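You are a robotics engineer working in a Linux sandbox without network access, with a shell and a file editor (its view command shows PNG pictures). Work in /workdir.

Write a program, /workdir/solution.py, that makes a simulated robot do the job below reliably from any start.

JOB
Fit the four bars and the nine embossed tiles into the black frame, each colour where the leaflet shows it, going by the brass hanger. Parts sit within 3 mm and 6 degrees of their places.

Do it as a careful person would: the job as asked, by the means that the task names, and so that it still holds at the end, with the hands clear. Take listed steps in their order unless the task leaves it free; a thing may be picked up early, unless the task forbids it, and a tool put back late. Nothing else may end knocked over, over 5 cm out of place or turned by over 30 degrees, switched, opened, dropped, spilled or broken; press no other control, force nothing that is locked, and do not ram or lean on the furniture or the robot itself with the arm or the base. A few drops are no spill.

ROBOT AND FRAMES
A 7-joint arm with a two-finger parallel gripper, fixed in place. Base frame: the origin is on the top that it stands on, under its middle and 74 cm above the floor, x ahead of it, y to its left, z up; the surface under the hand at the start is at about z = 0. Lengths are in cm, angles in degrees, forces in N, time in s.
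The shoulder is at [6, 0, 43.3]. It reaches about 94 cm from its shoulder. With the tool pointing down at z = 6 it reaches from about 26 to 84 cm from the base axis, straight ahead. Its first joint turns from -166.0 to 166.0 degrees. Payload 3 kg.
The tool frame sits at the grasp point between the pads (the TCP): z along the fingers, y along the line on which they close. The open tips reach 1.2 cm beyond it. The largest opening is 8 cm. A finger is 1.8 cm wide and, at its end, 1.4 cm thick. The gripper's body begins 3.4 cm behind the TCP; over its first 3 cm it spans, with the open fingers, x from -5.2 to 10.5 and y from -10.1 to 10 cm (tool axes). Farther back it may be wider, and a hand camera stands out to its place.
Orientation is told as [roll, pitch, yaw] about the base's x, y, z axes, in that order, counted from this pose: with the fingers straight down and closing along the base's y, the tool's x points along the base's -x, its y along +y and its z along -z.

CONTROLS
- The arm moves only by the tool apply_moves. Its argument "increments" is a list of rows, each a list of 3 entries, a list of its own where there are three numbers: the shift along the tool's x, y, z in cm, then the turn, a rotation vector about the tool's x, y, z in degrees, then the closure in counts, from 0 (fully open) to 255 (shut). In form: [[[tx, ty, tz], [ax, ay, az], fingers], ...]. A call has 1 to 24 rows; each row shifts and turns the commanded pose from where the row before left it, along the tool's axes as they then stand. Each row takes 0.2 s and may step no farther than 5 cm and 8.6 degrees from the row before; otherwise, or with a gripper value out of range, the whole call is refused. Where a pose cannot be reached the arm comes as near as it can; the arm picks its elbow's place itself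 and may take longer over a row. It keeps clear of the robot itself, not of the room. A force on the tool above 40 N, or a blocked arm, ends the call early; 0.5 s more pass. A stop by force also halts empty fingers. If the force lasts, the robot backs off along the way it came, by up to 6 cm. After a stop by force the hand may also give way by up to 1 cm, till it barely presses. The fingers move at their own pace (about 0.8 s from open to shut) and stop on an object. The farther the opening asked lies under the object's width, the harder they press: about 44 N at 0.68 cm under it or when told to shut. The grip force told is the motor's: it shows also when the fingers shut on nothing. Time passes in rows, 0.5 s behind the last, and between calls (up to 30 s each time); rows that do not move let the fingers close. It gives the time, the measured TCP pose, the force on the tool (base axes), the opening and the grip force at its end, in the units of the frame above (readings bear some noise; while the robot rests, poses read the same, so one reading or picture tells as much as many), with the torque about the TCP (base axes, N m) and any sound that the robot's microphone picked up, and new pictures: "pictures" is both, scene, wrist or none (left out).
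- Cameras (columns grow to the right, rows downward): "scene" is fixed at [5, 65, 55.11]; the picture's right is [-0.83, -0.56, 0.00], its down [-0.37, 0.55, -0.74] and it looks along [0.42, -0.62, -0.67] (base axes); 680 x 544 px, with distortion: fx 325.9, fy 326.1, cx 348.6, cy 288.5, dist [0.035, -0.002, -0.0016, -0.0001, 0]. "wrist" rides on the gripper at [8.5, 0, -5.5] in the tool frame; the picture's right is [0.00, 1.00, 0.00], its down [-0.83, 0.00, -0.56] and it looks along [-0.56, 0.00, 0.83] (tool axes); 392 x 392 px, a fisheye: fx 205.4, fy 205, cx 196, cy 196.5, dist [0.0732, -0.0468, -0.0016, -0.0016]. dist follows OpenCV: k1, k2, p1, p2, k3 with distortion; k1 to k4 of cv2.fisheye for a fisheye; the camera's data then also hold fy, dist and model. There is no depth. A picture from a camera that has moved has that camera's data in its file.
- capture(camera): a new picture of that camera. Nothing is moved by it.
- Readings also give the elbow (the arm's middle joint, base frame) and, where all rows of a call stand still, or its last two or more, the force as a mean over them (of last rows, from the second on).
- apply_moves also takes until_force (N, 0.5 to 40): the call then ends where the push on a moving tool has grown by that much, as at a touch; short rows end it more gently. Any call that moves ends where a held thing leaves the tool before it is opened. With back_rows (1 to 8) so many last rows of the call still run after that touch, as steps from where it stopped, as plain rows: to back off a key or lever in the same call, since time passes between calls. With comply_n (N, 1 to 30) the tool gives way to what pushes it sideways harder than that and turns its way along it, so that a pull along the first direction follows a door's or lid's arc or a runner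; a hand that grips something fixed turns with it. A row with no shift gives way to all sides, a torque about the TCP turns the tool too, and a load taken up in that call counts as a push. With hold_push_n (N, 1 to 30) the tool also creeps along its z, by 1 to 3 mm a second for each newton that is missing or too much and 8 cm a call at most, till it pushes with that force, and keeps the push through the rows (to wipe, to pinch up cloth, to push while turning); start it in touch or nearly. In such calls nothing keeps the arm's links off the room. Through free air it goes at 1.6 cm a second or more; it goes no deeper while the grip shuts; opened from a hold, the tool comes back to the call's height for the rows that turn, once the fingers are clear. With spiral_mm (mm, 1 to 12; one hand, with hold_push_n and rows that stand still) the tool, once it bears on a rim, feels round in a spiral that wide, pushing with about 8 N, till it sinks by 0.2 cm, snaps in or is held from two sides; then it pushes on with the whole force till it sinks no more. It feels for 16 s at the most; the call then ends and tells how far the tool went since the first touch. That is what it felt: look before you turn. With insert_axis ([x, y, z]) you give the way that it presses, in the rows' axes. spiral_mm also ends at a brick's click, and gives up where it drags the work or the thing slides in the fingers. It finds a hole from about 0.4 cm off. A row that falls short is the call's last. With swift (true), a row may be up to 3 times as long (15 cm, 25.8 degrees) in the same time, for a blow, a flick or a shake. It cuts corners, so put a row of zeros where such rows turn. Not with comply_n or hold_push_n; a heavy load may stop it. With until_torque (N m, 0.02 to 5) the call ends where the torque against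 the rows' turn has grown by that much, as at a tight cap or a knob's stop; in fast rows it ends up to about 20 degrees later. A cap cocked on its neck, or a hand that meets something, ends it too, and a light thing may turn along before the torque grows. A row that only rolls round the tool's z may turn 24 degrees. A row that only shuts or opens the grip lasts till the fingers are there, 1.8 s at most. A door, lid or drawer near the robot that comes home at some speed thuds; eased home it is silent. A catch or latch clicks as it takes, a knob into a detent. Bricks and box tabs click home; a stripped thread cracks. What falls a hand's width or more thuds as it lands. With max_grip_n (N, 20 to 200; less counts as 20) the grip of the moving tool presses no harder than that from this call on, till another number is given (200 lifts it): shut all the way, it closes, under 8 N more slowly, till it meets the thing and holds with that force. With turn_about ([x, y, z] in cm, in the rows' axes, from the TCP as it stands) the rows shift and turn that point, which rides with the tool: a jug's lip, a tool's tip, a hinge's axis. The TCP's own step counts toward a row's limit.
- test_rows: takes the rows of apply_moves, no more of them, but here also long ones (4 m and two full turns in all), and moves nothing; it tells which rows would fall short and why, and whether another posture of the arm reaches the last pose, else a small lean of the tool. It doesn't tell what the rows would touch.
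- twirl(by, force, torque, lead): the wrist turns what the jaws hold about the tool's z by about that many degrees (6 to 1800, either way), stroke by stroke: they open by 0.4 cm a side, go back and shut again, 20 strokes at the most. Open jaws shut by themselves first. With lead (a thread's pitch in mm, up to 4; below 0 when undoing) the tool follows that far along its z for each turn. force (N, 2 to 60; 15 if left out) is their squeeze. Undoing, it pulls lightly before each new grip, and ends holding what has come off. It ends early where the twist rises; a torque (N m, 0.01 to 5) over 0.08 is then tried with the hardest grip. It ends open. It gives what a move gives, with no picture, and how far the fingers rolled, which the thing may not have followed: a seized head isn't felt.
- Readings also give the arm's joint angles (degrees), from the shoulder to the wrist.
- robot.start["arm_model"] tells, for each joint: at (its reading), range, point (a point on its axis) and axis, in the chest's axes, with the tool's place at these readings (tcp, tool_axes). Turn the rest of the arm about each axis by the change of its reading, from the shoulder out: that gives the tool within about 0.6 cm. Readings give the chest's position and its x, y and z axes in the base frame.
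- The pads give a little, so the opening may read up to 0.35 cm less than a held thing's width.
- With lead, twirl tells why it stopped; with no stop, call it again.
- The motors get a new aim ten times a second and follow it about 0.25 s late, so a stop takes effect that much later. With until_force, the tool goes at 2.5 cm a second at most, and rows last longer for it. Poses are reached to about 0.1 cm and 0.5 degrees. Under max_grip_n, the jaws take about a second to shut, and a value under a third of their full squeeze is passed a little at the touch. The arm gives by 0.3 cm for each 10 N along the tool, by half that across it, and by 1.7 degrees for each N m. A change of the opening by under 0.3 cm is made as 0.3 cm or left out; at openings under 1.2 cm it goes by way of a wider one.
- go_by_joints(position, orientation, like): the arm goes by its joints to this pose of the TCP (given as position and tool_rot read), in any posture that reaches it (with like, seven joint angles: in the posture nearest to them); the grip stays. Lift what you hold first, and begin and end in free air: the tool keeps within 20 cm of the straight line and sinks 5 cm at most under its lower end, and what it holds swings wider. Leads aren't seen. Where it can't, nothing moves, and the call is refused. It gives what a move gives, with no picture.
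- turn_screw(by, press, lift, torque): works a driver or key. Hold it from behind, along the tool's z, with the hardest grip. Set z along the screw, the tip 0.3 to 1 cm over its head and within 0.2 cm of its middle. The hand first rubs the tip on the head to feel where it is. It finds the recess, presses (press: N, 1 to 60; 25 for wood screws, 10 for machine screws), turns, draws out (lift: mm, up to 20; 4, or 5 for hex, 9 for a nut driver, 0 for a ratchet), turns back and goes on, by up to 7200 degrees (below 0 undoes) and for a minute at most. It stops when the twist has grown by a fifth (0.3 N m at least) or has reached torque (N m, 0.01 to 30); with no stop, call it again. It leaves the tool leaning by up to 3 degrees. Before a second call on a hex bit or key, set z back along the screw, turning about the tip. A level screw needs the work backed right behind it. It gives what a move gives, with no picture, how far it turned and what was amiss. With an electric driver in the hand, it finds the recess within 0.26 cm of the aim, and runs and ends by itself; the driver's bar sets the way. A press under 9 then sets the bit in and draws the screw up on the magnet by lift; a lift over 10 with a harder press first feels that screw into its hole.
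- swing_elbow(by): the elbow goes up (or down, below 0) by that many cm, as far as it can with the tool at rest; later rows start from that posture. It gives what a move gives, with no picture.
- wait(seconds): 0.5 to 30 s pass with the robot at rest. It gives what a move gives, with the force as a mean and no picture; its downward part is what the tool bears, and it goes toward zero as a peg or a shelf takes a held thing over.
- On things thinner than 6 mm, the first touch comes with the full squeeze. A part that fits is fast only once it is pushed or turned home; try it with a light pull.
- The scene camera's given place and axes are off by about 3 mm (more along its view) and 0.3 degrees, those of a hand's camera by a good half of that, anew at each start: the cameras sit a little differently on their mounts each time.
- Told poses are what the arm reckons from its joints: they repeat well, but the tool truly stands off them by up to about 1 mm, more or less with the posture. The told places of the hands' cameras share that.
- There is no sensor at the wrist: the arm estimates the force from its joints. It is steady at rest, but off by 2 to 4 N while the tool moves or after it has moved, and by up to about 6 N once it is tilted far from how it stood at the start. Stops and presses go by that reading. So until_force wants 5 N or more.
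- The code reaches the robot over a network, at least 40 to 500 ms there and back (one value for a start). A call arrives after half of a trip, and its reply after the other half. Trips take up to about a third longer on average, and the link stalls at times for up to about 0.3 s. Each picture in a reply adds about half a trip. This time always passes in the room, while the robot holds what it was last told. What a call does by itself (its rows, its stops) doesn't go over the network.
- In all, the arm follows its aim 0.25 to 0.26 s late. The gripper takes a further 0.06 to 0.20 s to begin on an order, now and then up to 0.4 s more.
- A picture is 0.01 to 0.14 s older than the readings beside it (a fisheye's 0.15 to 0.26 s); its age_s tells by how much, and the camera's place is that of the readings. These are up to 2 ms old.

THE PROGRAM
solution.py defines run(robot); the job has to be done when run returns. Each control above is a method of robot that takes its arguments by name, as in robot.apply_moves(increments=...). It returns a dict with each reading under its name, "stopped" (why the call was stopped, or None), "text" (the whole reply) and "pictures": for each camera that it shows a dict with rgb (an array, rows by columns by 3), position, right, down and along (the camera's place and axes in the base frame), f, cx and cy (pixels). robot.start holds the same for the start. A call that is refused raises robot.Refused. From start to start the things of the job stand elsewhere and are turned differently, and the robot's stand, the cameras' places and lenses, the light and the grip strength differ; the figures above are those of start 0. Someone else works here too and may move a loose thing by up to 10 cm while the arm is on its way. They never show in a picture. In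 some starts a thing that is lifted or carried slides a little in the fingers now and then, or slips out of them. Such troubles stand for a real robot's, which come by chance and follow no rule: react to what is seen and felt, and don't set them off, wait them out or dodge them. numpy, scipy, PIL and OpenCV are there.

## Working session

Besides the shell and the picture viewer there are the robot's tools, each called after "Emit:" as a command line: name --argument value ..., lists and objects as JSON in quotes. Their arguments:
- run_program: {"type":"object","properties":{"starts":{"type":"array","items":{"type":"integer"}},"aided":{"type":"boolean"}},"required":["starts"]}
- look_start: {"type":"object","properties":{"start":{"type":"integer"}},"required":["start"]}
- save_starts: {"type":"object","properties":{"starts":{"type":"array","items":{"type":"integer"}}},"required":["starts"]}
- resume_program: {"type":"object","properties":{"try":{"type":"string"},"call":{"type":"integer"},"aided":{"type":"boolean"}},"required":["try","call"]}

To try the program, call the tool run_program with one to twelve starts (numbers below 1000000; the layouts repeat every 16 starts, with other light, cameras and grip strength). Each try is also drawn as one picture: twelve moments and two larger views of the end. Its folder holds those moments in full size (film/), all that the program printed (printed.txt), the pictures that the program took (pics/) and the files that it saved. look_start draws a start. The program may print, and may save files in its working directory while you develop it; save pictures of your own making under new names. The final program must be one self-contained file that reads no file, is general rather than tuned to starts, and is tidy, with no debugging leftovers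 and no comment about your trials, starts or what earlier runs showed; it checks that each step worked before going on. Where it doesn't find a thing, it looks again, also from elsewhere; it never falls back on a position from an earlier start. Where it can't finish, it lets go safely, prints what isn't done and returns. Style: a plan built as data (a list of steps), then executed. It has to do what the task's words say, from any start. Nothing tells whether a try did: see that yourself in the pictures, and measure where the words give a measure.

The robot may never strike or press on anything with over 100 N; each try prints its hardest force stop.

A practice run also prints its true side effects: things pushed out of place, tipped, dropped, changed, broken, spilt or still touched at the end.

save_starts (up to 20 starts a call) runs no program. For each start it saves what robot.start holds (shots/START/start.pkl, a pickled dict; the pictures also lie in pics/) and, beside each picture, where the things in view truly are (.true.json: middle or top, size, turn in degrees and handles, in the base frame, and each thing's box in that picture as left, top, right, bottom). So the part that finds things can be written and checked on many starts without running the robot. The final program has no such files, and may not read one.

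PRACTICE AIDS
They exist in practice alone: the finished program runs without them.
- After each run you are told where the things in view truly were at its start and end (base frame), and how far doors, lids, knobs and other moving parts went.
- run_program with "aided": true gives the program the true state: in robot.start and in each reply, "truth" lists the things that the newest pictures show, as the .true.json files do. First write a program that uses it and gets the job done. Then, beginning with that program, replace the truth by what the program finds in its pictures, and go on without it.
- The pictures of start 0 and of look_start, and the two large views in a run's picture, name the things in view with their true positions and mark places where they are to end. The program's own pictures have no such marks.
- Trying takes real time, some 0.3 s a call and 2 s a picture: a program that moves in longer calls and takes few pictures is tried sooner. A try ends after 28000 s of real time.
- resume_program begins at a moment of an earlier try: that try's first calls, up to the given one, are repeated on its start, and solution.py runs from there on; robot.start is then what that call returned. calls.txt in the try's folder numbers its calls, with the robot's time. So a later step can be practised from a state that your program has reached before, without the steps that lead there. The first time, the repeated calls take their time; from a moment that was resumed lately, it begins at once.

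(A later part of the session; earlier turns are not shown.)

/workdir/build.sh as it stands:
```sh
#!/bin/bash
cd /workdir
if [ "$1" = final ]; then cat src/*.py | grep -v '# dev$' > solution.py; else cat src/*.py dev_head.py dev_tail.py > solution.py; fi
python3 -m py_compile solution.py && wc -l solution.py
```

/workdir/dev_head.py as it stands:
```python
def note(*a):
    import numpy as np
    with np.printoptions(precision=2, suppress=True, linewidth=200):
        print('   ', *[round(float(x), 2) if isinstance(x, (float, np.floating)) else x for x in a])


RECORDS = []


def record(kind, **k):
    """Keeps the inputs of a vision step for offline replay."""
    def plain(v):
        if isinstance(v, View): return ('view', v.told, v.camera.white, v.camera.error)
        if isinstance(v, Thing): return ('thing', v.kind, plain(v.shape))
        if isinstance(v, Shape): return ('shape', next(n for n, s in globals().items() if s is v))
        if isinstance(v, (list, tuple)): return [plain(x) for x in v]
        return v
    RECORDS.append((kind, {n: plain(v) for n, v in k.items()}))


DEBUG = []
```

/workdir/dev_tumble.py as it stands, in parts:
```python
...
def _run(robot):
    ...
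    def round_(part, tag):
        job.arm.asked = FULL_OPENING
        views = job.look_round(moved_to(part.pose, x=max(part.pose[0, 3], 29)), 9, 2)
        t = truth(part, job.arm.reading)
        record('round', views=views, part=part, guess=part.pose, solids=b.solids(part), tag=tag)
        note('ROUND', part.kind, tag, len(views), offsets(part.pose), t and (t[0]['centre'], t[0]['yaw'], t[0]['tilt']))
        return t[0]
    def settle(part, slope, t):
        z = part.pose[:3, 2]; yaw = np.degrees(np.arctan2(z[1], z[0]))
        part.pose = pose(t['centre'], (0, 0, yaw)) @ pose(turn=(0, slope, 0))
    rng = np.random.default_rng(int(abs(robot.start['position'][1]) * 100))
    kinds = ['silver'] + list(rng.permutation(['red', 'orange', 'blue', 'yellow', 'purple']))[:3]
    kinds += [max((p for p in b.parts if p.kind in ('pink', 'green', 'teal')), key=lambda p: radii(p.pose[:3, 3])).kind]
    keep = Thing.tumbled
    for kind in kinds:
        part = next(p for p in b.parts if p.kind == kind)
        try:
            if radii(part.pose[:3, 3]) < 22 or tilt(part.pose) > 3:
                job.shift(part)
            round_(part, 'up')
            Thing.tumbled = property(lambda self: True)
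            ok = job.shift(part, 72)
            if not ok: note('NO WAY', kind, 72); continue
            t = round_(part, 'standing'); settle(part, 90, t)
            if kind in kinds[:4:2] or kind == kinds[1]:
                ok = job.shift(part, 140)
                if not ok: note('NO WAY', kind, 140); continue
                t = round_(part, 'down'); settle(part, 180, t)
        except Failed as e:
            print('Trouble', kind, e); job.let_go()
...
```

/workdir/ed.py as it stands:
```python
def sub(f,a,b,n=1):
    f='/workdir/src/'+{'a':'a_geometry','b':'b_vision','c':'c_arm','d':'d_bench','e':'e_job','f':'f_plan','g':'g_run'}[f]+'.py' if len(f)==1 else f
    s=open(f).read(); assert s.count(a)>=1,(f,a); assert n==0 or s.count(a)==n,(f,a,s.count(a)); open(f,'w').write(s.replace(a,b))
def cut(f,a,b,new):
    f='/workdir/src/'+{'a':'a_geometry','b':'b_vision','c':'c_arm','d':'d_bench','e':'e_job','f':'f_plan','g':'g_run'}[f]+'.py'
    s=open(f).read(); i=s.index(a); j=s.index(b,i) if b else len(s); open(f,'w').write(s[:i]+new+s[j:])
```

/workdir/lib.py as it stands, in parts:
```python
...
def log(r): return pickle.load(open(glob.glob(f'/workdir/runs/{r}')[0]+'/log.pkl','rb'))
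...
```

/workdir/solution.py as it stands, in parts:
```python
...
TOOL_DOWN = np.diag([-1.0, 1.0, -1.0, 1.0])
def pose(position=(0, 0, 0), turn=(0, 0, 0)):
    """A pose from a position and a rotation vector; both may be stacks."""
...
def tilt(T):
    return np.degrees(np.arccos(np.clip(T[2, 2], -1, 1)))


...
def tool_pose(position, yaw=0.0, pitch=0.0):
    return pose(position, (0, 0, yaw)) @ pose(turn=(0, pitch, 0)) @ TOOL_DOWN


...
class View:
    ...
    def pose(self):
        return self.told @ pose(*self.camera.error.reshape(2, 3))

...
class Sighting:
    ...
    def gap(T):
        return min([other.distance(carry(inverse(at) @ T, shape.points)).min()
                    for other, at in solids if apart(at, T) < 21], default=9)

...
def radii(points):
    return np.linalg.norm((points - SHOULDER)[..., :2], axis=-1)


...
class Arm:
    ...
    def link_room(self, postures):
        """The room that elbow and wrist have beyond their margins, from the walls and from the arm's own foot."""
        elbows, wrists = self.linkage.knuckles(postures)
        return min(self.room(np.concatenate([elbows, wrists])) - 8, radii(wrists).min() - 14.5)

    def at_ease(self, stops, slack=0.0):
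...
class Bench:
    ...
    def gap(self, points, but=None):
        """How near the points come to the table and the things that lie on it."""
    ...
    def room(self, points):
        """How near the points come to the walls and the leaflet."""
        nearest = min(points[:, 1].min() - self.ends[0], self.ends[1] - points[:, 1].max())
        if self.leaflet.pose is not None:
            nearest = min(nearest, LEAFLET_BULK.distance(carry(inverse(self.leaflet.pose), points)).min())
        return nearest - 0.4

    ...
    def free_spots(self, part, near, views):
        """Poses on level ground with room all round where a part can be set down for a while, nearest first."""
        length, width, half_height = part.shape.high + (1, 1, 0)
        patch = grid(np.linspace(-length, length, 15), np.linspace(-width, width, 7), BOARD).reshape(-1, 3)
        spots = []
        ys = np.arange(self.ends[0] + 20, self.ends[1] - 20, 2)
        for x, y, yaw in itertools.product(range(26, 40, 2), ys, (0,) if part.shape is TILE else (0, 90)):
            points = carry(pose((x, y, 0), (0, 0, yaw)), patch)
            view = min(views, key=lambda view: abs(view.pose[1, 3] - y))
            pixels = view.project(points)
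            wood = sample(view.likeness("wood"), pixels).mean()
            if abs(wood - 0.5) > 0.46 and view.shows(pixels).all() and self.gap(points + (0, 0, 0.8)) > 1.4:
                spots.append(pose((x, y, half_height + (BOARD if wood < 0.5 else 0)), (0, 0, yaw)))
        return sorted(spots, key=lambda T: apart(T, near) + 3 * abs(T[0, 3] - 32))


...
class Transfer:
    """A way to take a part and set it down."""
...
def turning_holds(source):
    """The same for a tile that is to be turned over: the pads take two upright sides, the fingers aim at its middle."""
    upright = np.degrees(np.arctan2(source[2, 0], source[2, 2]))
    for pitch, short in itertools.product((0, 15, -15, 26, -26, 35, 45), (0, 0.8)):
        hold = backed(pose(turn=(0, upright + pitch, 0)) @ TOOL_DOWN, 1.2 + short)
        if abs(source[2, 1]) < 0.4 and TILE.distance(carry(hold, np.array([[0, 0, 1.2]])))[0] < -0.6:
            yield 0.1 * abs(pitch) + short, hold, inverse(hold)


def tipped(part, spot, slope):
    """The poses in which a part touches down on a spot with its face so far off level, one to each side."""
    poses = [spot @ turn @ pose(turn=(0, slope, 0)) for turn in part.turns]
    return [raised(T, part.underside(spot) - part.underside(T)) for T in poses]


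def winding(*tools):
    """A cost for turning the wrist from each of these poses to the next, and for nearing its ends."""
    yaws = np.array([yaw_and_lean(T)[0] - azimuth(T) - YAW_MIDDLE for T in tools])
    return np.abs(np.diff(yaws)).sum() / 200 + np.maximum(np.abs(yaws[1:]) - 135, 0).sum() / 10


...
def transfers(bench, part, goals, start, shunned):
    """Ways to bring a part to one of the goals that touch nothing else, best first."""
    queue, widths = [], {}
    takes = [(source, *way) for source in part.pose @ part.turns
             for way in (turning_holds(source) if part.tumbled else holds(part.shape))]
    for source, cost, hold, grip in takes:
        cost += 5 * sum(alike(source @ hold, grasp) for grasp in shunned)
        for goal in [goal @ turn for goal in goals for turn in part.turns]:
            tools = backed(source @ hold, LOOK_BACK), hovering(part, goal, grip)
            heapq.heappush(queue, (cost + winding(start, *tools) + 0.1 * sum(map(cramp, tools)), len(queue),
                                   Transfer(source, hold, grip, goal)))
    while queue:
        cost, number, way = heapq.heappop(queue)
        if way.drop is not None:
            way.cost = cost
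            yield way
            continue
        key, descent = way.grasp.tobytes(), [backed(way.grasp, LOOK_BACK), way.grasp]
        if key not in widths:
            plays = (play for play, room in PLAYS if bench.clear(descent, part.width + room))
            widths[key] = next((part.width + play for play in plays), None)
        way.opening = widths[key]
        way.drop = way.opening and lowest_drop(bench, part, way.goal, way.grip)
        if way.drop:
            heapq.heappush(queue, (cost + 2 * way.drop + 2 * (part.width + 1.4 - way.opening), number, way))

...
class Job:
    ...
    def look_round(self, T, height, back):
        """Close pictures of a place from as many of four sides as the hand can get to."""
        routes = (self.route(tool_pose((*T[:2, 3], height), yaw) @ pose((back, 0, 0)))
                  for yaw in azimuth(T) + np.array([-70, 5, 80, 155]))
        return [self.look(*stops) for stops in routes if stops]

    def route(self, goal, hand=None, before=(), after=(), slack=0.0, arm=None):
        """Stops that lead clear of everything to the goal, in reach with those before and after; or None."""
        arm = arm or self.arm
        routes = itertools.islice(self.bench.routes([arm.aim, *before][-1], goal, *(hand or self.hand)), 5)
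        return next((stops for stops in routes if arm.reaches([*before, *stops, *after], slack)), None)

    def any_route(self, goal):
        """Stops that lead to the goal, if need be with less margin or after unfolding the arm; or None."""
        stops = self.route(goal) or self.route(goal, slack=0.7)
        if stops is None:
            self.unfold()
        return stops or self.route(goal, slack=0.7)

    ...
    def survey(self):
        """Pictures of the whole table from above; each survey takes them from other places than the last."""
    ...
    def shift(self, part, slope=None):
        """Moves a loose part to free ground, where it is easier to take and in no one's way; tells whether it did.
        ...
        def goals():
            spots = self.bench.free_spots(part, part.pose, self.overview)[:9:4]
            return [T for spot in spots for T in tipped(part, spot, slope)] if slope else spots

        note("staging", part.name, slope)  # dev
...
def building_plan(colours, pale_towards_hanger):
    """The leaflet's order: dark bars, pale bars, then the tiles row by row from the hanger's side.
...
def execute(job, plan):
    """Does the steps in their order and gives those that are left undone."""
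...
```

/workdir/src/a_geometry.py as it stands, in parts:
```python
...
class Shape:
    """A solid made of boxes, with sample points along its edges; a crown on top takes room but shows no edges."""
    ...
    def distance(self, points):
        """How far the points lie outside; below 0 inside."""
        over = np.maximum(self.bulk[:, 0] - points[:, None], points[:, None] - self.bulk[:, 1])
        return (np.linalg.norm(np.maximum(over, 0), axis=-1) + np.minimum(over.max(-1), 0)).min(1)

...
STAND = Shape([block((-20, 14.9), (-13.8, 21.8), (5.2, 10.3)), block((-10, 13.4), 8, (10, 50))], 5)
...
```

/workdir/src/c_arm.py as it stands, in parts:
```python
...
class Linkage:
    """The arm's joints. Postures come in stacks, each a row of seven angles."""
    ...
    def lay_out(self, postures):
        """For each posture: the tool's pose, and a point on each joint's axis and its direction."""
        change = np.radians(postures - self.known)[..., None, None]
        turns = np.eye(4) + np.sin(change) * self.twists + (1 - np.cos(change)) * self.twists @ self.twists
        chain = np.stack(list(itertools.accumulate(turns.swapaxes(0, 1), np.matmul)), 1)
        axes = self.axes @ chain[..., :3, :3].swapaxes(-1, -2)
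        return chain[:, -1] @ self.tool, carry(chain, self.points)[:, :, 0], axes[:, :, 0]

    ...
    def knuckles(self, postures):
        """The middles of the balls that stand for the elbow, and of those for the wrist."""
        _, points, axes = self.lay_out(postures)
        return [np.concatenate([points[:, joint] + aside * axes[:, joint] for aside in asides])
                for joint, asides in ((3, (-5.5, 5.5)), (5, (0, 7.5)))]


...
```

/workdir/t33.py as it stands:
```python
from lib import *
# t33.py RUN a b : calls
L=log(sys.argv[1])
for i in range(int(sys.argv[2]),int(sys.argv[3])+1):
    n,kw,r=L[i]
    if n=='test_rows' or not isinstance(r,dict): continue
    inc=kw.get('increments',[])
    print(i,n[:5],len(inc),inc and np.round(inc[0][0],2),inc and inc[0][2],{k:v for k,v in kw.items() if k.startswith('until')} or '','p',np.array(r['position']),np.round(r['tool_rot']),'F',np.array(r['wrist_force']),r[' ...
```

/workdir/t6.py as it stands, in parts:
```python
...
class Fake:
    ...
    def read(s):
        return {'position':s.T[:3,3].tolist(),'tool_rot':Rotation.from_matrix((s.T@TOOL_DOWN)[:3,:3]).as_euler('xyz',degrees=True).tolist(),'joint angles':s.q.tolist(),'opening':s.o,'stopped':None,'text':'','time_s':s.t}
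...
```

```bash
cd /workdir && export OMP_NUM_THREADS=1; grep -E "ROUND|NO WAY|staging|tile \[.*\] [0-9]|seen|set down|ends|leaflet|##" runs/020_start11/notes.txt | sed 's/  */ /g' | cut -c1-330 | head -40; python3 t33.py 020_start11 48 58; grep -E "ROUND|NO WAY|staging|tile \[.*\] [0-9]|seen|set down" runs/020_start7/notes.txt | sed 's/  */ /g' | cut -c1-150
```

```text
 5 ends (np.float64(-45.0), np.float64(73.5))
 5 leaflet [48.71 13.13 0.42 0.13 29.65 -0.25] 0.98
 16 staging silver tile None
 18 silver tile [0. 0. 1. 0. 0. 0.] 5.4 0.05 65.7
 19 seen [-0.07 -0.02 0.25 -5. -2.49 -0.18] 15.19 0.45 [ 32. 28. -21. 154. 2. 8. -9.]
 27 set down [ 34. -17. 5.1 0. -0. 0. ]
 28 ## 28 apply_moves stopped in row 12: the force on the tool changed by as much as was asked; the commanded pose now lies on the row's line, as far al
 40 ROUND silver up 4 [ 34.05 -17. 2.08 -0.1 -0. 0. ] ([34.0, -17.0, 1.9], -90.0, 0)
 40 staging silver tile 72
 42 silver tile [ -0.31 0. 1.16 0. -15.1 0. ] 5.4 0.05 100.2
 43 seen [ 0.09 -0.02 -0.19 0.81 0.09 0.06] 0.83 0.6 [ -83. 30. 32. 155. -31. 12. -112.]
 52 set down [ 38. 35. 6.24 -105.8 -0. 145.62]
 53 ## 53 apply_moves the forearm leant on something, up to 42 N | hardest press of base, trunk or arm so far: 41 N | stopped in row 10: the arm was blo
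 54 ## 54 apply_moves the forearm leant on something, up to 18 N
 55 ## 55 apply_moves the forearm leant on something, up to 5 N
 56 ## 56 apply_moves the forearm leant on something, up to 35 N | stopped in row 1: the arm was blocked (forearm on something outside); the commanded p
 58 ## 58 apply_moves the forearm leant on something, up to 9 N
 61 ROUND silver standing 2 [ 38.03 35.11 4.41 -105.75 -0.18 145.28] ([39.7, 35.2, 1.9], 1.0, 0)
 61 staging silver tile 140
 65 silver tile [ -2. 0. 0. 0. -90. 0.] 5.4 0.3 137.5
 66 seen [-0.11 0.01 -0.25 -0.66 8.15 -4.51] 98.17 0.17 [ 46. 31. 0. 136. 0. 13. -134.]
 67 ROUND blue up 0 [28.99 -4.68 1.9 -0. -0. -2.57] ([28.9, -4.7, 1.9], -92.0, 0)
 67 staging blue tile 72
 71 blue tile [ 0.69 0. 0.98 0. 35. 0. ] 5.4 0.05 140.6
 73 seen [ 0.04 0.03 -0.43 0.42 -2.96 -0.22] 2.99 0.56 [ 81. 44. -33. 167. 38. 4. -75.]
 81 set down [ 34. -17. 6.24 55.85 -55.85 76.87]
 82 ## 82 apply_moves stopped in row 12: the force on the tool changed by as much as was asked; the commanded pose now lies on the row's line, as far al
 92 ROUND blue standing 3 [ 33.98 -16.93 2.92 55.78 -55.98 77.11] ([34.0, -18.3, 2.8], -89.0, 90)
 92 staging blue tile 140
 92 NO WAY blue 140
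 92 staging red tile None
 102 ROUND red up 4 [ 43.58 -11.73 1.7 -1.9 16.41 -11.78] ([43.5, -11.6, 1.7], 168.0, 18)
 102 staging red tile 72
 102 NO WAY red 72
 112 ROUND purple up 4 [ 31.62 -10.37 1.9 -0. -0. -6.09] ([31.5, -10.3, 1.9], -6.0, 0)
 112 staging purple tile 72
 112 NO WAY purple 72
 122 ROUND green up 4 [ 20.89 -19.63 1.9 -0. 0. -1.82] ([20.8, -19.6, 1.9], -92.0, 0)
 122 staging green tile 72
 122 NO WAY green 72
48 apply 2 [0. 0. 0.] 255  p [ 34.1  -17.17   3.03] [  1. -15.  90.] F [-0.1 -0.4 -0.1] 3.91 [ -66.   40.   17.  150.  -36.    4. -105.] 
49 apply 3 [ 0.   -0.   -1.12] 255  p [ 34.16 -18.04   6.32] [  1. -15.  90.] F [ 1.5  2.  -2. ] 3.91 [ -74.   35.   24.  153.  -34.    9. -108.] 
51 apply 14 [-2.45 -0.14  0.62] 255  p [36.11 17.4   6.82] [  0.  33. 150.] F [-0.3  0.4 -2.5] 3.91 [ 98.  52. -37. 160.  12. -18. -91.] 
52 apply 7 [-0.94 -2.26 -0.66] 255  p [37.02 35.04  7.03] [ -0.  57. 180.] F [ 0.4 -1.2 -0.9] 3.91 [ 130.   80.  -41.  138.   50.  -14. -115.] 
53 apply 12 [-0.24  0.    0.16] 255 {'until_force': 5} p [37.02 35.11  5.06] [ -0.  57. 179.] F [ 0.4  0.7 -0.7] 3.91 [ 129.   83.  -39.  134.   60.  -14. -123.] stopped in row 10:
54 apply 1 [0. 0. 0.] 105  p [37.04 35.11  5.08] [ -0.  57. 179.] F [ 0.   0.9 -0.8] 4.71 [ 129.   83.  -39.  134.   60.  -14. -123.] 
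55 apply 2 [0. 0. 0.] 105  p [37.03 35.1   5.07] [ -0.  57. 179.] F [ 0.   0.9 -0.8] 4.71 [ 129.   83.  -39.  134.   60.  -14. -123.] 
56 apply 2 [ 0.   -0.   -1.47] 105  p [36.98 35.12  5.19] [ -1.  57. 179.] F [ 0.5  1.3 -1.2] 4.71 [ 129.   83.  -38.  134.   63.  -14. -125.] stopped in row 1: 
58 apply 14 [ 0.32  0.11 -0.01] 0  p [39.19 33.5   9.01] [ -0.   0. 127.] F [ 1.3  0.5 -0.8] 8.0 [  98.   46.  -43.  132.   71.   31. -130.] 
 25 ROUND silver up 4 [42.12 18.77 1.9 -0. -0. 0.33] ([42.2, 18.8, 1.9], 89.0, 0)
 25 staging silver tile 72
 25 NO WAY silver 72
 25 staging orange tile None
 28 orange tile [0. 0. 1. 0. 0. 0.] 5.4 0.05 83.6
 29 seen [ 0.17 -0.13 -0.18 -0.03 -3.2 -89.65] 13.32 0.47 [ -1. 27. -0. 146. -2. 22. -107.]
 37 set down [38. 58. 5.1 -0. 0. -0. ]
 49 ROUND orange up 4 [38.04 58.02 1.72 0.1 0.2 0.1 ] ([38.0, 58.0, 1.9], -90.0, 0)
 49 staging orange tile 72
 51 orange tile [ -0.31 0. 1.16 0. -14.9 0. ] 5.4 0.05 119.2
 53 seen [ 0.12 0.02 0.17 0.12 -0.52 -0.63] 0.7 0.83 [ 51. 47. 9. 109. 12. 12. -44.]
 62 set down [35.78 -0.06 6.33 0.29 72. -0.3 ]
 71 ROUND orange standing 2 [35.75 -0.05 2.95 0.19 72. -0.26] ([36.4, 0.0, 2.8], 17.0, 90)
 71 staging orange tile 140
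 74 orange tile [ -1.2 0. 0. 0. -90. 0. ] 5.4 0.05 160.3
 75 seen [ 0.08 -0.07 0.03 -0.19 -0.04 0.1 ] 89.96 0.83 [ -1. 21. 2. 167. 4. -8. -3.]
 85 set down [ 36. 56. 6.13 -169.14 0. 61.56]
 99 ROUND orange down 4 [ 36.06 55.99 2.91 169.03 0. -61.69] ([35.7, 56.0, 1.9], -180.0, 180)
 99 ROUND yellow up 0 [28.74 -1.07 1.9 0. 0. 27.33] ([28.9, -1.1, 1.9], 29.0, 0)
 99 staging yellow tile 72
 109 yellow tile [ -0.53 0. 1.08 0. -26. 0. ] 5.4 0.05 225.7
 110 seen [ 0.02 0.08 0.01 1.12 -0.11 1.99] 1.13 0.77 [ 8. 22. -5. 160. -22. 24. -182.]
 120 set down [36. -2. 6.24 -0. 72. -0. ]
 127 ROUND yellow standing 1 [35.98 -1.97 2.94 -0.06 72. 0.09] ([36.6, -2.0, 2.8], 178.0, 90)
 127 staging yellow tile 140
 129 yellow tile [ -1.2 0. 0. 0. -90. 0. ] 5.4 0.05 257.6
 131 seen [ 0.1 -0.03 -0.02 -1.16 -0.59 0.08] 89.41 0.77 [ -6. 23. 15. 162. 53. -7. -46.]
 139 set down [ 30. -0. 6.13 -0. 140. 0. ]
 143 ROUND yellow down 0 [ 30.01 0.01 2.83 0.49 140. -0.18] ([30.5, 0.0, 1.9], 0.0, 180)
 143 ROUND purple up 0 [28.1 10.93 1.9 -0. -0. 30.41] ([28.2, 10.9, 1.9], 31.0, 0)
 143 staging purple tile 72
 144 NO WAY purple 72
 151 ROUND pink up 3 [22.57 17.93 1.9 -0. -0. -7.14] ([22.5, 17.9, 1.9], -99.0, 0)
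 151 staging pink tile 72
 154 pink tile [ -0.53 0. 1.08 0. -26. 0. ] 5.4 0.05 302.2
 155 seen [ 0.21 0.08 0. -0.51 -0.71 -1.36] 0.88 0.73 [ -15. 31. 35. 161. -20. 17. -134.]
 164 set down [ 38. 6. 6.24 -55.85 55.85 76.87]
 171 ROUND pink standing 1 [ 38. 6.15 2.86 -56.24 55.65 76.97] ([38.0, 6.6, 2.8], 180.0, 90)
```

```bash
cd /workdir && export OMP_NUM_THREADS=1; cat > t38.py <<'E'
from lib import *
L=log('020_start11'); K=Linkage(L[0][2]); q=np.array(L[53][2]['joint angles']); T,p,a=K.lay_out(q[None]); print(p[0]); print(L[53][2]['elbow']); print(L[53][2]['text'][-600:])
print(K.low,K.high)
Q=[]
for r in glob.glob('runs/01[2-9]_start*'):
    try: LL=log(r.split('/')[-1])
    except Exception: continue
    q=np.array([x[2]['joint angles'] for x in LL if isinstance(x[2],dict) and 'joint angles' in x[2]]); Q.append(q)
Q=np.concatenate(Q); print(Q.min(0),Q.max(0)); print(np.percentile(Q,[.1,99.9],axis=0))
E
python3 t38.py; grep -l "leant" runs/0*/notes.txt; ls runs/020_start11/film
```

```text
[[  5.99  -0.01  43.31]
 [  5.99  -0.01  43.31]
 [-13.81  24.35  46.95]
 [-10.28  28.18  40.55]
 [ 17.    27.73  12.28]
 [ 17.    27.73  12.28]
 [ 28.59  35.09  10.49]]
[-10.31, 28.19, 40.5]
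ool_rot: [-0.5, 57.0, 179.4]
wrist_force: [0.4, 0.7, -0.7]
moment: [-0.28, -0.05, 0.29]
opening: 3.91
gripper_force: 39.7
joint angles: [129.1, 83.4, -38.7, 133.9, 60.4, -13.8, -122.8]
elbow: [-10.31, 28.19, 40.5]
joints allow a turn about the tool's z of: [270.0, 0.0]
the forearm leant on something, up to 42 N
chest position: [-0.01, -0.02, 43.31]
chest axes: [[1.0, 0.0, 0.0], [0.0, 1.0, 0.0002], [0.0, -0.0002, 1.0]]
hardest press of base, trunk or arm so far: 41 N
stops so far: 1
stopped in row 10: the arm was blocked (forearm on something outside); the commanded pose is now the measured one
[-164.  -99. -164.    6. -164.  -33. -209.] [164.  99. 164. 174. 164. 179. 119.]
[ -81.   -59.8 -152.2   57.7 -148.2  -33.  -205.9] [163.7  83.8 128.2 174.9 126.7  92.   98.5]
[[ -73.37  -49.4  -130.89   63.7  -136.87  -32.6  -190.77]
 [ 124.58   74.3    57.81  173.6   111.3    68.     91.57]]
runs/012_start2/notes.txt
runs/014_start7/notes.txt
runs/020_start11/notes.txt
00_0s.png
01_22s.png
02_59s.png
03_78s.png
04_90s.png
05_108s.png
06_122s.png
07_145s.png
08_164s.png
09_195s.png
10_218s.png
11_252s.png
```

```bash
cd /workdir && export OMP_NUM_THREADS=1; cat > t38.py <<'E'
from lib import *
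PL=Shape([STAND.boxes[0]],5)
for r in sorted(glob.glob('runs/01[2-9]_start*')+glob.glob('runs/020*')):
    try: LL=log(r.split('/')[-1])
    except Exception: continue
    K=Linkage(LL[0][2]); idx=[i for i,x in enumerate(LL) if isinstance(x[2],dict) and 'joint angles' in x[2]]
    q=np.array([LL[i][2]['joint angles'] for i in idx]); e,w=K.knuckles(q); d=PL.distance(w).reshape(2,-1)
    if d.min()<9.5: i=d.min(0).argmin(); print(r[5:],idx[i],d[:,i],w.reshape(2,-1,3)[:,i].ravel(),q[i].round(), 'leant' in LL[idx[i]][2]['text'])
E
python3 t38.py; grep "leant" runs/012_start2/notes.txt runs/014_start7/notes.txt | cut -c1-140 | head -5
```

```text
014_start6 198 [12.39  8.93] [23.32 22.13 19.38 18.72 27.19 16.31] [ 84.  53. -24. 146.  26. -25.  46.] False
015_start26 212 [14.56  9.3 ] [21.46 20.62 23.29 15.03 19.54 19.6 ] [112.  58. -43. 154. -12. -22. -64.] False
020_start11 53 [ 6.59 10.03] [17.   27.73 12.28 13.58 31.83  7.02] [ 129.   83.  -39.  134.   60.  -14. -123.] True
runs/012_start2/notes.txt: 132       ## 132 apply_moves the forearm leant on something, up to 65 N | hardest press of base, trunk or arm so 
runs/012_start2/notes.txt: 133       ## 133 apply_moves the forearm leant on something, up to 24 N | hardest press of base, trunk or arm so 
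runs/012_start2/notes.txt: 135       ## 135 apply_moves the forearm leant on something, up to 9 N | hardest press of base, trunk or arm so f
runs/014_start7/notes.txt: 356       ## 356 apply_moves the forearm leant on something, up to 110 N | hardest press of base, trunk or arm so
```

```bash
cd /workdir && export OMP_NUM_THREADS=1; cat > t38.py <<'E'
from lib import *
for r in sorted(glob.glob('runs/01[2-9]_start*')+glob.glob('runs/020*')):
    try: LL=log(r.split('/')[-1])
    except Exception: continue
    K=Linkage(LL[0][2]); idx=[i for i,x in enumerate(LL) if isinstance(x[2],dict) and 'joint angles' in x[2]]
    q=np.array([LL[i][2]['joint angles'] for i in idx]); e,w=K.knuckles(q); z=w[:,2].reshape(2,-1); d=STAND.distance(w).reshape(2,-1)
    if z.min()<15 or d.min()<8.5: i=z.min(0).argmin(); print(r[5:],idx[i],z[:,i],d.min(1),q[i].round(), 'leant' in LL[idx[i]][2]['text'])
E
python3 t38.py
```

```text
012_start0 321 [22.77 22.17] [6.24 3.38] [ 59.  43. -13. 141. -43.  -7. -87.] False
012_start13 52 [23.66 21.92] [3.41 3.23] [ 48.  39.  -4. 160.  37. -12.  12.] False
012_start2 42 [22.55 21.85] [8.56 5.18] [ 91.  54.  -6. 106.  -0.  21.  41.] False
013_start13 33 [23.65 21.86] [4.2  5.26] [ 65.  39. -10. 154.  50.  -1.   9.] False
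013_start14 156 [22.67 21.57] [7.54 3.97] [  55.   41.   -2.  155.   27.  -24. -159.] False
013_start2 47 [22.6  21.97] [8.65 5.41] [ 84.  53.  -1. 106. -11.  20.  47.] False
013_start5 100 [22.57 21.41] [8.66 6.87] [ 75.  57.  -4.  97. -14.  22.  -9.] False
014_start1 68 [22.85 22.85] [9.16 5.49] [ 58.  42. -16. 154. -36. -19. -11.] False
014_start4 485 [22.02 18.34] [7.97 4.31] [ 46.  51. -29. 157.  71.  35. -60.] False
014_start6 198 [19.38 16.31] [6.65 4.41] [ 84.  53. -24. 146.  26. -25.  46.] False
014_start7 163 [19.17 19.73] [10.08  7.55] [ 62.  53.   5. 119.   1. -12. -39.] False
015_start22 34 [23.66 21.86] [8.26 7.03] [ 74.  47. -29. 139. -43. -14.   8.] False
015_start25 37 [22.75 22.81] [9.37 5.79] [ 46.  43.   3. 136. -39.   2. -87.] False
015_start26 211 [23.29 19.6 ] [7.83 6.53] [112.  58. -43. 154. -13. -22. -64.] False
015_start27 323 [22.87 19.67] [6.66 5.54] [ 44.  51. -34. 156.  76.  30. -73.] False
015_start28 25 [22.55 22.12] [9.46 7.13] [ 79.  43.  -4. 135.  -8.   0.  73.] False
015_start29 184 [23.71 21.45] [6.   5.89] [ 47.  46. -31. 154.  82.  28. -69.] False
015_start30 209 [22.69 19.05] [6.14 5.56] [ 34.  48. -26. 158.  48.  32. -46.] False
015_start31 128 [24.17 22.44] [8.52 6.49] [ 80.  40. -18. 148.  34.   6.  20.] False
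016_start16 670 [22.66 18.89] [5.45 4.4 ] [ 61.  58. -39. 156.  74.  49. -59.] False
016_start19 667 [23.6  20.89] [8.8  5.91] [ 38.  42. -21. 156.  44.  35. -33.] False
016_start21 444 [24.01 22.16] [8.48 6.56] [ 22.  39. -11. 158.  30.  29. -21.] False
017_start17 643 [21.47 20.2 ] [6.87 5.73] [ 72.  43.  -1. 153.  35. -27.  39.] False
017_start19 802 [23.01 21.56] [10.4   6.66] [  78.   42.  -13.  157.    8.  -27. -117.] False
018_start32 323 [22.6  18.82] [6.98 4.67] [ 59.  56. -38. 156.  72.  47. -58.] False
018_start34 46 [22.06 21.85] [8.05 9.38] [ 94.  54.  -9. 107.  17.  18.  27.] False
018_start36 298 [22.03 17.93] [6.26 7.38] [ 55.  57. -37. 154.  65.  49. -55.] False
018_start39 123 [24.29 22.71] [7.93 9.3 ] [ 89.  43. -22. 138.  33.  16.  30.] False
018_start43 127 [23.38 21.51] [9.46 6.22] [ 57.  40. -13. 153.  40.  -3.   4.] False
018_start45 54 [23.6  21.81] [6.26 5.8 ] [ 49.  39.  -4. 160.  39. -12.  10.] False
018_start46 320 [24.02 21.34] [6.56 7.83] [ 65.  49. -36. 156.  82.  41. -55.] False
019_start49 186 [23.6  21.12] [6.87 8.97] [ 11.  42. -18. 158.  29.  28. -30.] False
019_start51 292 [22.87 19.48] [9.49 7.38] [ 55.  49. -31. 154.  59.  45. -43.] False
019_start52 65 [21.96 20.1 ] [8.99 7.6 ] [ 73.  49. -19. 126.  -1.   1. -18.] False
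019_start54 150 [19.37 16.3 ] [6.96 8.45] [ 85.  53. -24. 145.  29. -24.  43.] False
019_start56 181 [23.88 21.53] [ 7.7  10.46] [ 30.  40. -17. 157.  38.  33. -28.] False
019_start57 120 [22.86 21.13] [8.96 6.03] [ 78.  44. -20. 142.  -4.  -8. -17.] False
019_start58 37 [22.74 22.8 ] [7.67 4.29] [ 37.  40.  -2. 154.  -6. -15. -30.] False
019_start60 188 [24.08 21.24] [10.6   6.91] [ 16.  40. -16. 162.  45.  15. -47.] False
019_start61 54 [23.76 22.03] [6.18 4.76] [ 62.  39.  -8. 156.  43.  -4.  14.] False
019_start62 177 [24.89 22.67] [7.4  7.73] [ 87.  42. -26. 144.  19.  11. -48.] False
019_start63 195 [24.52 22.18] [8.39 6.18] [  5.  39. -13. 164.  29.   3. -44.] False
020_start11 53 [12.28  7.02] [6.59 7.31] [ 129.   83.  -39.  134.   60.  -14. -123.] True
020_start7 166 [19.87 14.7 ] [8.34 8.83] [ 99.  69. -44. 142.  41.  32. -73.] False
```

```bash
cd /workdir && python3 - <<'E'
from ed import *
sub('c','''        """The room that elbow and wrist have beyond their margins, from the walls and from the arm's own foot."""
        elbows, wrists = self.linkage.knuckles(postures)
        return min(self.room(np.concatenate([elbows, wrists])) - 8, radii(wrists).min() - 14.5)
''','''        """The room that elbow and wrist have beyond their margins, from the walls, the arm's foot and the table."""
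        elbows, wrists = self.linkage.knuckles(postures)
        return min(self.room(np.concatenate([elbows, wrists])) - 8, radii(wrists).min() - 14.5, wrists[:, 2].min() - 14)
''')
sub('d','(0, 15, -15, 26, -26, 35, 45)','(26, -26, 15, -15, 0, 34, 42)')
sub('d','''            heapq.heappush(queue, (cost + winding(start, *tools) + 0.1 * sum(map(cramp, tools)), len(queue),
                                   Transfer(source, hold, grip, goal)))
''','''            if tilt(tools[1] @ TOOL_DOWN) < 46:
                heapq.heappush(queue, (cost + winding(start, *tools) + 0.1 * sum(map(cramp, tools)), len(queue),
                                       Transfer(source, hold, grip, goal)))
''')
sub('d','''yield 0.1 * abs(pitch) + short, hold''','''yield 0.1 * abs(abs(pitch) - 26) + short, hold''')
sub('e','''        routes = (self.route(tool_pose((*T[:2, 3], height), yaw) @ pose((back, 0, 0)))''','''        routes = (self.any_route(tool_pose((*T[:2, 3], height), yaw) @ pose((back, 0, 0)))''')
sub('e','''            spots = self.bench.free_spots(part, part.pose, self.overview)[:9:4]
            return [T for spot in spots for T in tipped(part, spot, slope)] if slope else spots
''','''            spots = self.bench.free_spots(part, part.pose, self.overview)
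            return [T for spot in spots[:30:4] for T in tipped(part, spot, slope)] if slope else spots[:9:4]
''')
sub('d','''self.gap(points + (0, 0, 0.8)) > 1.4:''','''self.gap(points + (0, 0, 0.8), but) > 1.4:''')
sub('d','''self.gap(points + (0, 0, 0.8), but) > 1.4:''','''self.gap(points + (0, 0, 0.8)) > 1.4:''')
E
python3 - <<'E'
s=open('/workdir/dev_tumble.py').read()
s=s.replace("max(part.pose[0, 3], 29)","max(part.pose[0, 3], 31)").replace("job.shift(part, 72)","job.shift(part, 68)")
s=s.replace("""    kinds = ['silver'] + list(rng.permutation(['red', 'orange', 'blue', 'yellow', 'purple']))[:3]
""","""    kinds = ['silver'] + list(rng.permutation(['red', 'orange', 'blue', 'yellow', 'purple']))[:3]
    execute(job, building_plan(*job.layout)[:4]); job.survey()
""").replace("            round_(part, 'up')\n","            if kind in kinds[::2]: round_(part, 'up')\n")
open('/workdir/dev_tumble.py','w').write(s)
E
./build.sh && cat dev_tumble.py >> solution.py && python3 -m py_compile solution.py
```

```text
1733 solution.py
```

Emit:
run_program --starts '[11,13,2,4]' --aided true

```text
start 11: the program ran to its end; ended at 502 s after 295 calls; force stops 0; side effects: none; picture: runs/021_start11/film.png
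truly, at the start (base frame, cm): tile frame middle [34.3, 14.7, 0.9], turned -88.0 degrees; dark bar middle [16.6, 31.5, 1.3], turned -140.0 degrees; dark bar middle [31.1, 43.0, 1.4], turned -86.0 degrees; pale bar middle [26.1, 42.6, 1.4], turned -86.0 degrees; pale bar middle [38.5, 47.1, 1.4], turned 116.0 degrees; purple embossed tile middle [31.5, -10.3, 1.9], turned -6.0 degrees; orange embossed tile middle [37.5, -24.4, 1.9], turned 78.0 degrees; teal embossed tile middle [23.8, -10.5, 1.9], turned 97.0 degrees; green embossed tile middle [20.8, -19.6, 1.9], turned -92.0 degrees; silver embossed tile middle [40.5, 0.6, 1.6], turned -70.0 degrees; pink embossed tile middle [21.3, -4.4, 1.9], turned -92.0 degrees; red embossed tile middle [43.5, -11.6, 1.7], turned 168.0 degrees; blue embossed tile middle [28.9, -4.7, 1.9], turned -92.0 degrees; yellow embossed tile middle [26.5, -23.0, 1.9], turned 180.0 degrees; inked tile board middle [29.6, -13.3, 0.4], turned -92.0 degrees; craft foil roll middle [63.0, -38.0, 7.5], turned 90.0 degrees
truly, at the end (base frame, cm): tile frame middle [35.4, 15.6, 0.9], turned -87.0 degrees; dark bar middle [37.5, 15.6, 1.2], turned 93.0 degrees; dark bar middle [32.1, 15.4, 1.2], turned -87.0 degrees; pale bar middle [34.6, 18.2, 1.2], turned -178.0 degrees; pale bar middle [34.9, 12.8, 1.2], turned 3.0 degrees; purple embossed tile middle [33.9, -18.1, 2.8], turned 0.0 degrees; orange embossed tile middle [37.5, -24.4, 1.9], turned 78.0 degrees; teal embossed tile middle [23.8, -10.5, 1.9], turned 97.0 degrees; green embossed tile middle [20.8, -19.6, 1.9], turned -92.0 degrees; silver embossed tile middle [31.2, 35.1, 2.8], turned -1.0 degrees; pink embossed tile middle [21.3, -4.4, 1.9], turned -92.0 degrees; red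 embossed tile middle [31.3, 48.8, 2.8], turned 178.0 degrees; blue embossed tile middle [30.9, 43.9, 1.9], turned -95.0 degrees; yellow embossed tile middle [26.5, -23.0, 1.9], turned 180.0 degrees; frame bar board middle [29.5, 43.9, 0.4], turned -86.0 degrees; blank tag carton middle [62.0, 63.0, 3.0], turned -98.0 degrees
  27. -57.]
 121     staging silver tile None
 146     staging silver tile 68
 163     unfolded 0 0 [ 38.  35.  19.  -0.  -0. 180.] [  49.   15.   -1.  142.    1.   23. -133.]
 172     staging silver tile 140
 175 Trouble silver the silver tile is not where it was
 176     staging blue tile 68
 202     staging blue tile 140
 212 Trouble blue stopped in row 3: the held thing left the tool; the commanded pose is now the measured one
 214     staging red tile None
 217     unfolded 2 0 [ 36. -12.  16.  -2.  16. -12.] [-15.   7.  -5. 159. -12.  30.   3.]
 241     staging red tile 68
 242     unfolded 0 0 [  36.   47.   16.  -40.    0. -175.] [  42.   35.   11.  112.   18.   52. -142.]
 245 Trouble red the red tile is not where it was
 246     staging purple tile 68
 263     unfolded 0 0 [ 38. -17.  19.  -0.  -0.  90.] [ -30.    2.    1.  163.   -0.   15. -118.]
 282     staging green tile 68

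start 13: the program ran to its end; ended at 554 s after 310 calls; force stops 0; side effects: none; picture: runs/021_start13/film.png
truly, at the start (base frame, cm): tile frame middle [29.7, 14.1, 0.9], turned -2.0 degrees; dark bar middle [20.5, 37.3, 1.4], turned 79.0 degrees; dark bar middle [33.6, 35.7, 1.4], turned 91.0 degrees; pale bar middle [25.9, 46.2, 1.4], turned -91.0 degrees; pale bar middle [41.0, 40.7, 1.4], turned 107.0 degrees; purple embossed tile middle [29.0, -13.3, 1.9], turned -84.0 degrees; orange embossed tile middle [42.1, -20.3, 1.9], turned 61.0 degrees; teal embossed tile middle [21.4, -14.1, 1.9], turned -84.0 degrees; green embossed tile middle [22.2, -21.7, 1.9], turned -84.0 degrees; silver embossed tile middle [35.8, -2.2, 1.9], turned 29.0 degrees; pink embossed tile middle [22.6, -8.2, 1.9], turned 94.0 degrees; red embossed tile middle [37.4, -9.6, 1.9], turned -117.0 degrees; blue embossed tile middle [28.1, -5.7, 1.9], turned -84.0 degrees; yellow embossed tile middle [33.4, -23.1, 1.9], turned 52.0 degrees; frame bar board middle [29.9, 42.7, 0.4], turned -86.0 degrees; tile panel leaflet middle [58.2, 13.0, 13.3], turned -91.0 degrees
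truly, at the end (base frame, cm): tile frame middle [30.8, 15.0, 0.9], turned -1.0 degrees; dark bar middle [30.7, 11.7, 1.2], turned -1.0 degrees; dark bar middle [30.8, 17.1, 1.2], turned 179.0 degrees; pale bar middle [33.5, 14.4, 1.2], turned -91.0 degrees; pale bar middle [28.1, 14.4, 1.2], turned 89.0 degrees; purple embossed tile middle [32.9, 52.0, 2.8], turned 88.0 degrees; orange embossed tile middle [26.1, 36.6, 1.9], turned -90.0 degrees; teal embossed tile middle [21.4, -14.1, 1.9], turned -84.0 degrees; green embossed tile middle [37.8, 42.8, 2.8], turned 54.0 degrees; silver embossed tile middle [35.8, 34.6, 2.8], turned -1.0 degrees; pink embossed tile middle [22.6, -8.2, 1.9], turned 94.0 degrees; red embossed tile middle [37.4, -9.6, 1.9], turned -117.0 degrees; blue embossed tile middle [28.1, -5.7, 1.9], turned -84.0 degrees; yellow embossed tile middle [33.4, -23.1, 1.9], turned 52.0 degrees; inked tile board middle [30.1, -14.2, 0.4], turned -84.0 degrees; tile panel leaflet middle [58.2, 13.0, 13.3], turned -91.0 degrees
60.   34.   35. -161.]
 156     staging silver tile 140
 157     unfolded 0 0 [ 36.  34.  16.  12. -12.  90.] [ 22.  20.  28. 149.  32.   2. -74.]
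 160 Trouble silver the silver tile is not where it was
 161     staging red tile 68
 162     unfolded 0 0 [ 36.  -9.  16. -19.  31.  60.] [  6.   9. -12. 158. -52.  39. -20.]
 168 Trouble red the fingers met something on their way to the red tile
 178     staging orange tile 68
 179     unfolded 0 0 [ 36. -21.  16.  14. -23.  61.] [ -56.   12.   16.  154.   48.   30. -148.]
 204     staging orange tile 140
 229     staging purple tile 68
 234     unfolded 2 0 [ 36. -13.  16.  -2.  34.   6.] [-13.  15.  -5. 147. -16.  51. -11.]
 272     staging green tile 68
 273     unfolded 0 0 [ 36. -22.  16.  22. -20.  94.] [ -49.   15.    7.  146.   24.   42. -159.]
 303     unfolded 0 0 [ 38.  45.  19.   0.  -0. -20.] [ 55.  24.  -0. 126.   0.  30.  75.]

start 2: the program ran to its end; ended at 663 s after 407 calls; force stops 0; side effects: none; picture: runs/021_start2/film.png
truly, at the start (base frame, cm): tile frame middle [33.4, 30.8, 0.9], turned -82.0 degrees; dark bar middle [13.0, 60.2, 1.1], turned -133.0 degrees; dark bar middle [31.4, 59.8, 1.4], turned -90.0 degrees; pale bar middle [25.6, 64.3, 1.4], turned 81.0 degrees; pale bar middle [35.9, 53.4, 1.4], turned 75.0 degrees; purple embossed tile middle [27.4, 3.1, 1.9], turned -53.0 degrees; orange embossed tile middle [42.0, -5.8, 1.7], turned 3.0 degrees; teal embossed tile middle [21.1, 6.2, 1.9], turned -98.0 degrees; green embossed tile middle [20.1, -1.4, 1.9], turned -98.0 degrees; silver embossed tile middle [41.6, 13.9, 1.9], turned -63.0 degrees; pink embossed tile middle [22.1, 13.7, 1.9], turned -98.0 degrees; red embossed tile middle [39.8, 2.0, 1.9], turned -127.0 degrees; blue embossed tile middle [30.2, 14.6, 1.9], turned 131.0 degrees; yellow embossed tile middle [26.4, -5.0, 1.9],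 turned 89.0 degrees; tile panel leaflet middle [56.3, 40.1, 13.3], turned -89.0 degrees; inked tile board middle [29.5, 4.0, 0.4], turned -98.0 degrees
truly, at the end (base frame, cm): tile frame middle [34.3, 31.5, 0.9], turned -83.0 degrees; dark bar middle [31.0, 31.1, 1.2], turned -83.0 degrees; dark bar middle [36.4, 31.8, 1.2], turned -83.0 degrees; pale bar middle [34.0, 28.8, 1.2], turned 7.0 degrees; pale bar middle [33.4, 34.1, 1.2], turned 7.0 degrees; purple embossed tile middle [30.8, 59.5, 2.8], turned -90.0 degrees; orange embossed tile middle [36.6, 61.3, 1.9], turned -180.0 degrees; teal embossed tile middle [21.1, 6.2, 1.9], turned -98.0 degrees; green embossed tile middle [20.1, -1.4, 1.9], turned -98.0 degrees; silver embossed tile middle [29.9, 69.1, 1.9], turned -3.0 degrees; pink embossed tile middle [25.4, 51.4, 2.8], turned -91.0 degrees; red embossed tile middle [39.8, 2.0, 1.9], turned -127.0 degrees; blue embossed tile middle [30.2, 14.6, 1.9], turned 131.0 degrees; yellow embossed tile middle [33.8, -4.4, 1.9], turned 90.0 degrees; inked tile board middle [29.5, 4.0, 0.4], turned -98.0 degrees; craft foil roll middle [63.0, -18.0, 7.5], turned 90.0 degrees
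aging silver tile 68
 166     staging silver tile 140
 191     staging yellow tile None
 208     staging yellow tile 68
 209     unfolded 0 0 [36. -4. 16.  0. 34. -0.] [ -5.  13.  -1. 150.  -4.  51.  -3.]
 215 Trouble yellow the fingers met something on their way to the yellow tile
 216     staging orange tile None
 240     staging orange tile 68
 241     unfolded 0 0 [  36.   57.   16.  -40.    0. -175.] [  51.   46.    8.   90.   18.   60. -135.]
 266     staging orange tile 140
 291     staging purple tile None
 308     staging purple tile 68
 312     unfolded 2 0 [ 36.  51.  16.  21. -20.  88.] [ 32.  35.  29. 129.  29.  -2. -66.]
 342     staging pink tile None
 345     unfolded 2 0 [ 36.  14.  16.  28.  -2. 171.] [  18.    8.    5.  157.   16.   32. -166.]
 361     unfolded 0 0 [ 38.  12.  19.  -0.   0. 180.] [  20.   -0.   -0.  167.   -0.   14. -160.]
 371     staging pink tile 68

start 4: the program ran to its end; ended at 648 s after 386 calls; force stops 0; side effects: none; picture: runs/021_start4/film.png
truly, at the start (base frame, cm): tile frame middle [31.6, 19.4, 0.9], turned -80.0 degrees; dark bar middle [18.0, 44.4, 1.4], turned 55.0 degrees; dark bar middle [31.8, 47.8, 1.4], turned 90.0 degrees; pale bar middle [25.6, 46.2, 1.4], turned -92.0 degrees; pale bar middle [40.6, 39.7, 1.4], turned 80.0 degrees; purple embossed tile middle [25.9, -4.9, 1.9], turned -16.0 degrees; orange embossed tile middle [42.9, -15.1, 1.6], turned 56.0 degrees; teal embossed tile middle [19.5, -6.6, 1.9], turned -89.0 degrees; green embossed tile middle [19.7, -14.2, 1.9], turned -89.0 degrees; silver embossed tile middle [42.0, -1.6, 1.7], turned -93.0 degrees; pink embossed tile middle [19.4, 1.0, 1.9], turned -89.0 degrees; red embossed tile middle [34.7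, -6.2, 1.9], turned -89.0 degrees; blue embossed tile middle [28.2, 4.7, 1.9], turned 176.0 degrees; yellow embossed tile middle [28.6, -18.9, 1.9], turned 121.0 degrees; craft foil roll middle [63.0, -33.0, 7.5], turned 90.0 degrees; inked tile board middle [28.2, -7.4, 0.4], turned -89.0 degrees
truly, at the end (base frame, cm): tile frame middle [32.3, 20.3, 0.9], turned -80.0 degrees; dark bar middle [29.0, 19.7, 1.2], turned 100.0 degrees; dark bar middle [34.3, 20.7, 1.2], turned 100.0 degrees; pale bar middle [32.2, 17.5, 1.2], turned -170.0 degrees; pale bar middle [31.2, 22.9, 1.2], turned 10.0 degrees; purple embossed tile middle [25.9, -4.9, 1.9], turned -16.0 degrees; orange embossed tile middle [37.8, 56.6, 2.8], turned 95.0 degrees; teal embossed tile middle [19.5, -6.6, 1.9], turned -89.0 degrees; green embossed tile middle [37.1, 41.5, 2.8], turned 116.0 degrees; silver embossed tile middle [23.5, 52.3, 2.8], turned -91.0 degrees; pink embossed tile middle [19.4, 1.0, 1.9], turned -89.0 degrees; red embossed tile middle [34.7, -6.2, 1.9], turned -89.0 degrees; blue embossed tile middle [26.1, 45.5, 1.9], turned -88.0 degrees; yellow embossed tile middle [37.9, 52.9, 2.8], turned -180.0 degrees; inked tile board middle [28.2, -7.4, 0.4], turned -89.0 degrees; tile panel leaflet middle [55.9, 19.8, 13.3], turned -93.0 degrees
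  50. 146.  38. -10. -92.]
 290     unfolded 0 0 [38. 36. 19. -0.  0. 90.] [ 49.  15.  -1. 141.   0.  24. -42.]
 290     not unfolded [ 49.  15.  -1. 141.   0.  24. -42.]
 291     unfolded 0 0 [ 38. -12.  19.   0.  -0.  -0.] [-15.  -0.  -7. 166.   0.  14. -21.]
 292     unfolded 0 0 [ 36. -19.  16.  -8.  34.  28.] [-11.  15. -11. 148. -33.  46. -22.]
 317     staging green tile None
 320     not unfolded [  22.   50.   40.  102.  -43.   45. -130.]
 321     unfolded 0 0 [  38.   51.   19.   -0.   -0. -180.] [  57.   30.    1.  116.   -1.   35. -122.]
 321     not unfolded [  57.   30.    1.  116.   -1.   35. -122.]
 321     not unfolded [  57.   30.    1.  116.   -1.   35. -122.]
 339     unfolded 0 0 [ 38. -13.  19.   0.  -0.  -0.] [-18.  -0.  -3. 166.   1.  14. -22.]
 348     staging green tile 68
 379     unfolded 0 0 [ 38.  51.  19.  -0.  -0. -20.] [ 58.  30.   0. 116.  -0.  35.  78.]
```

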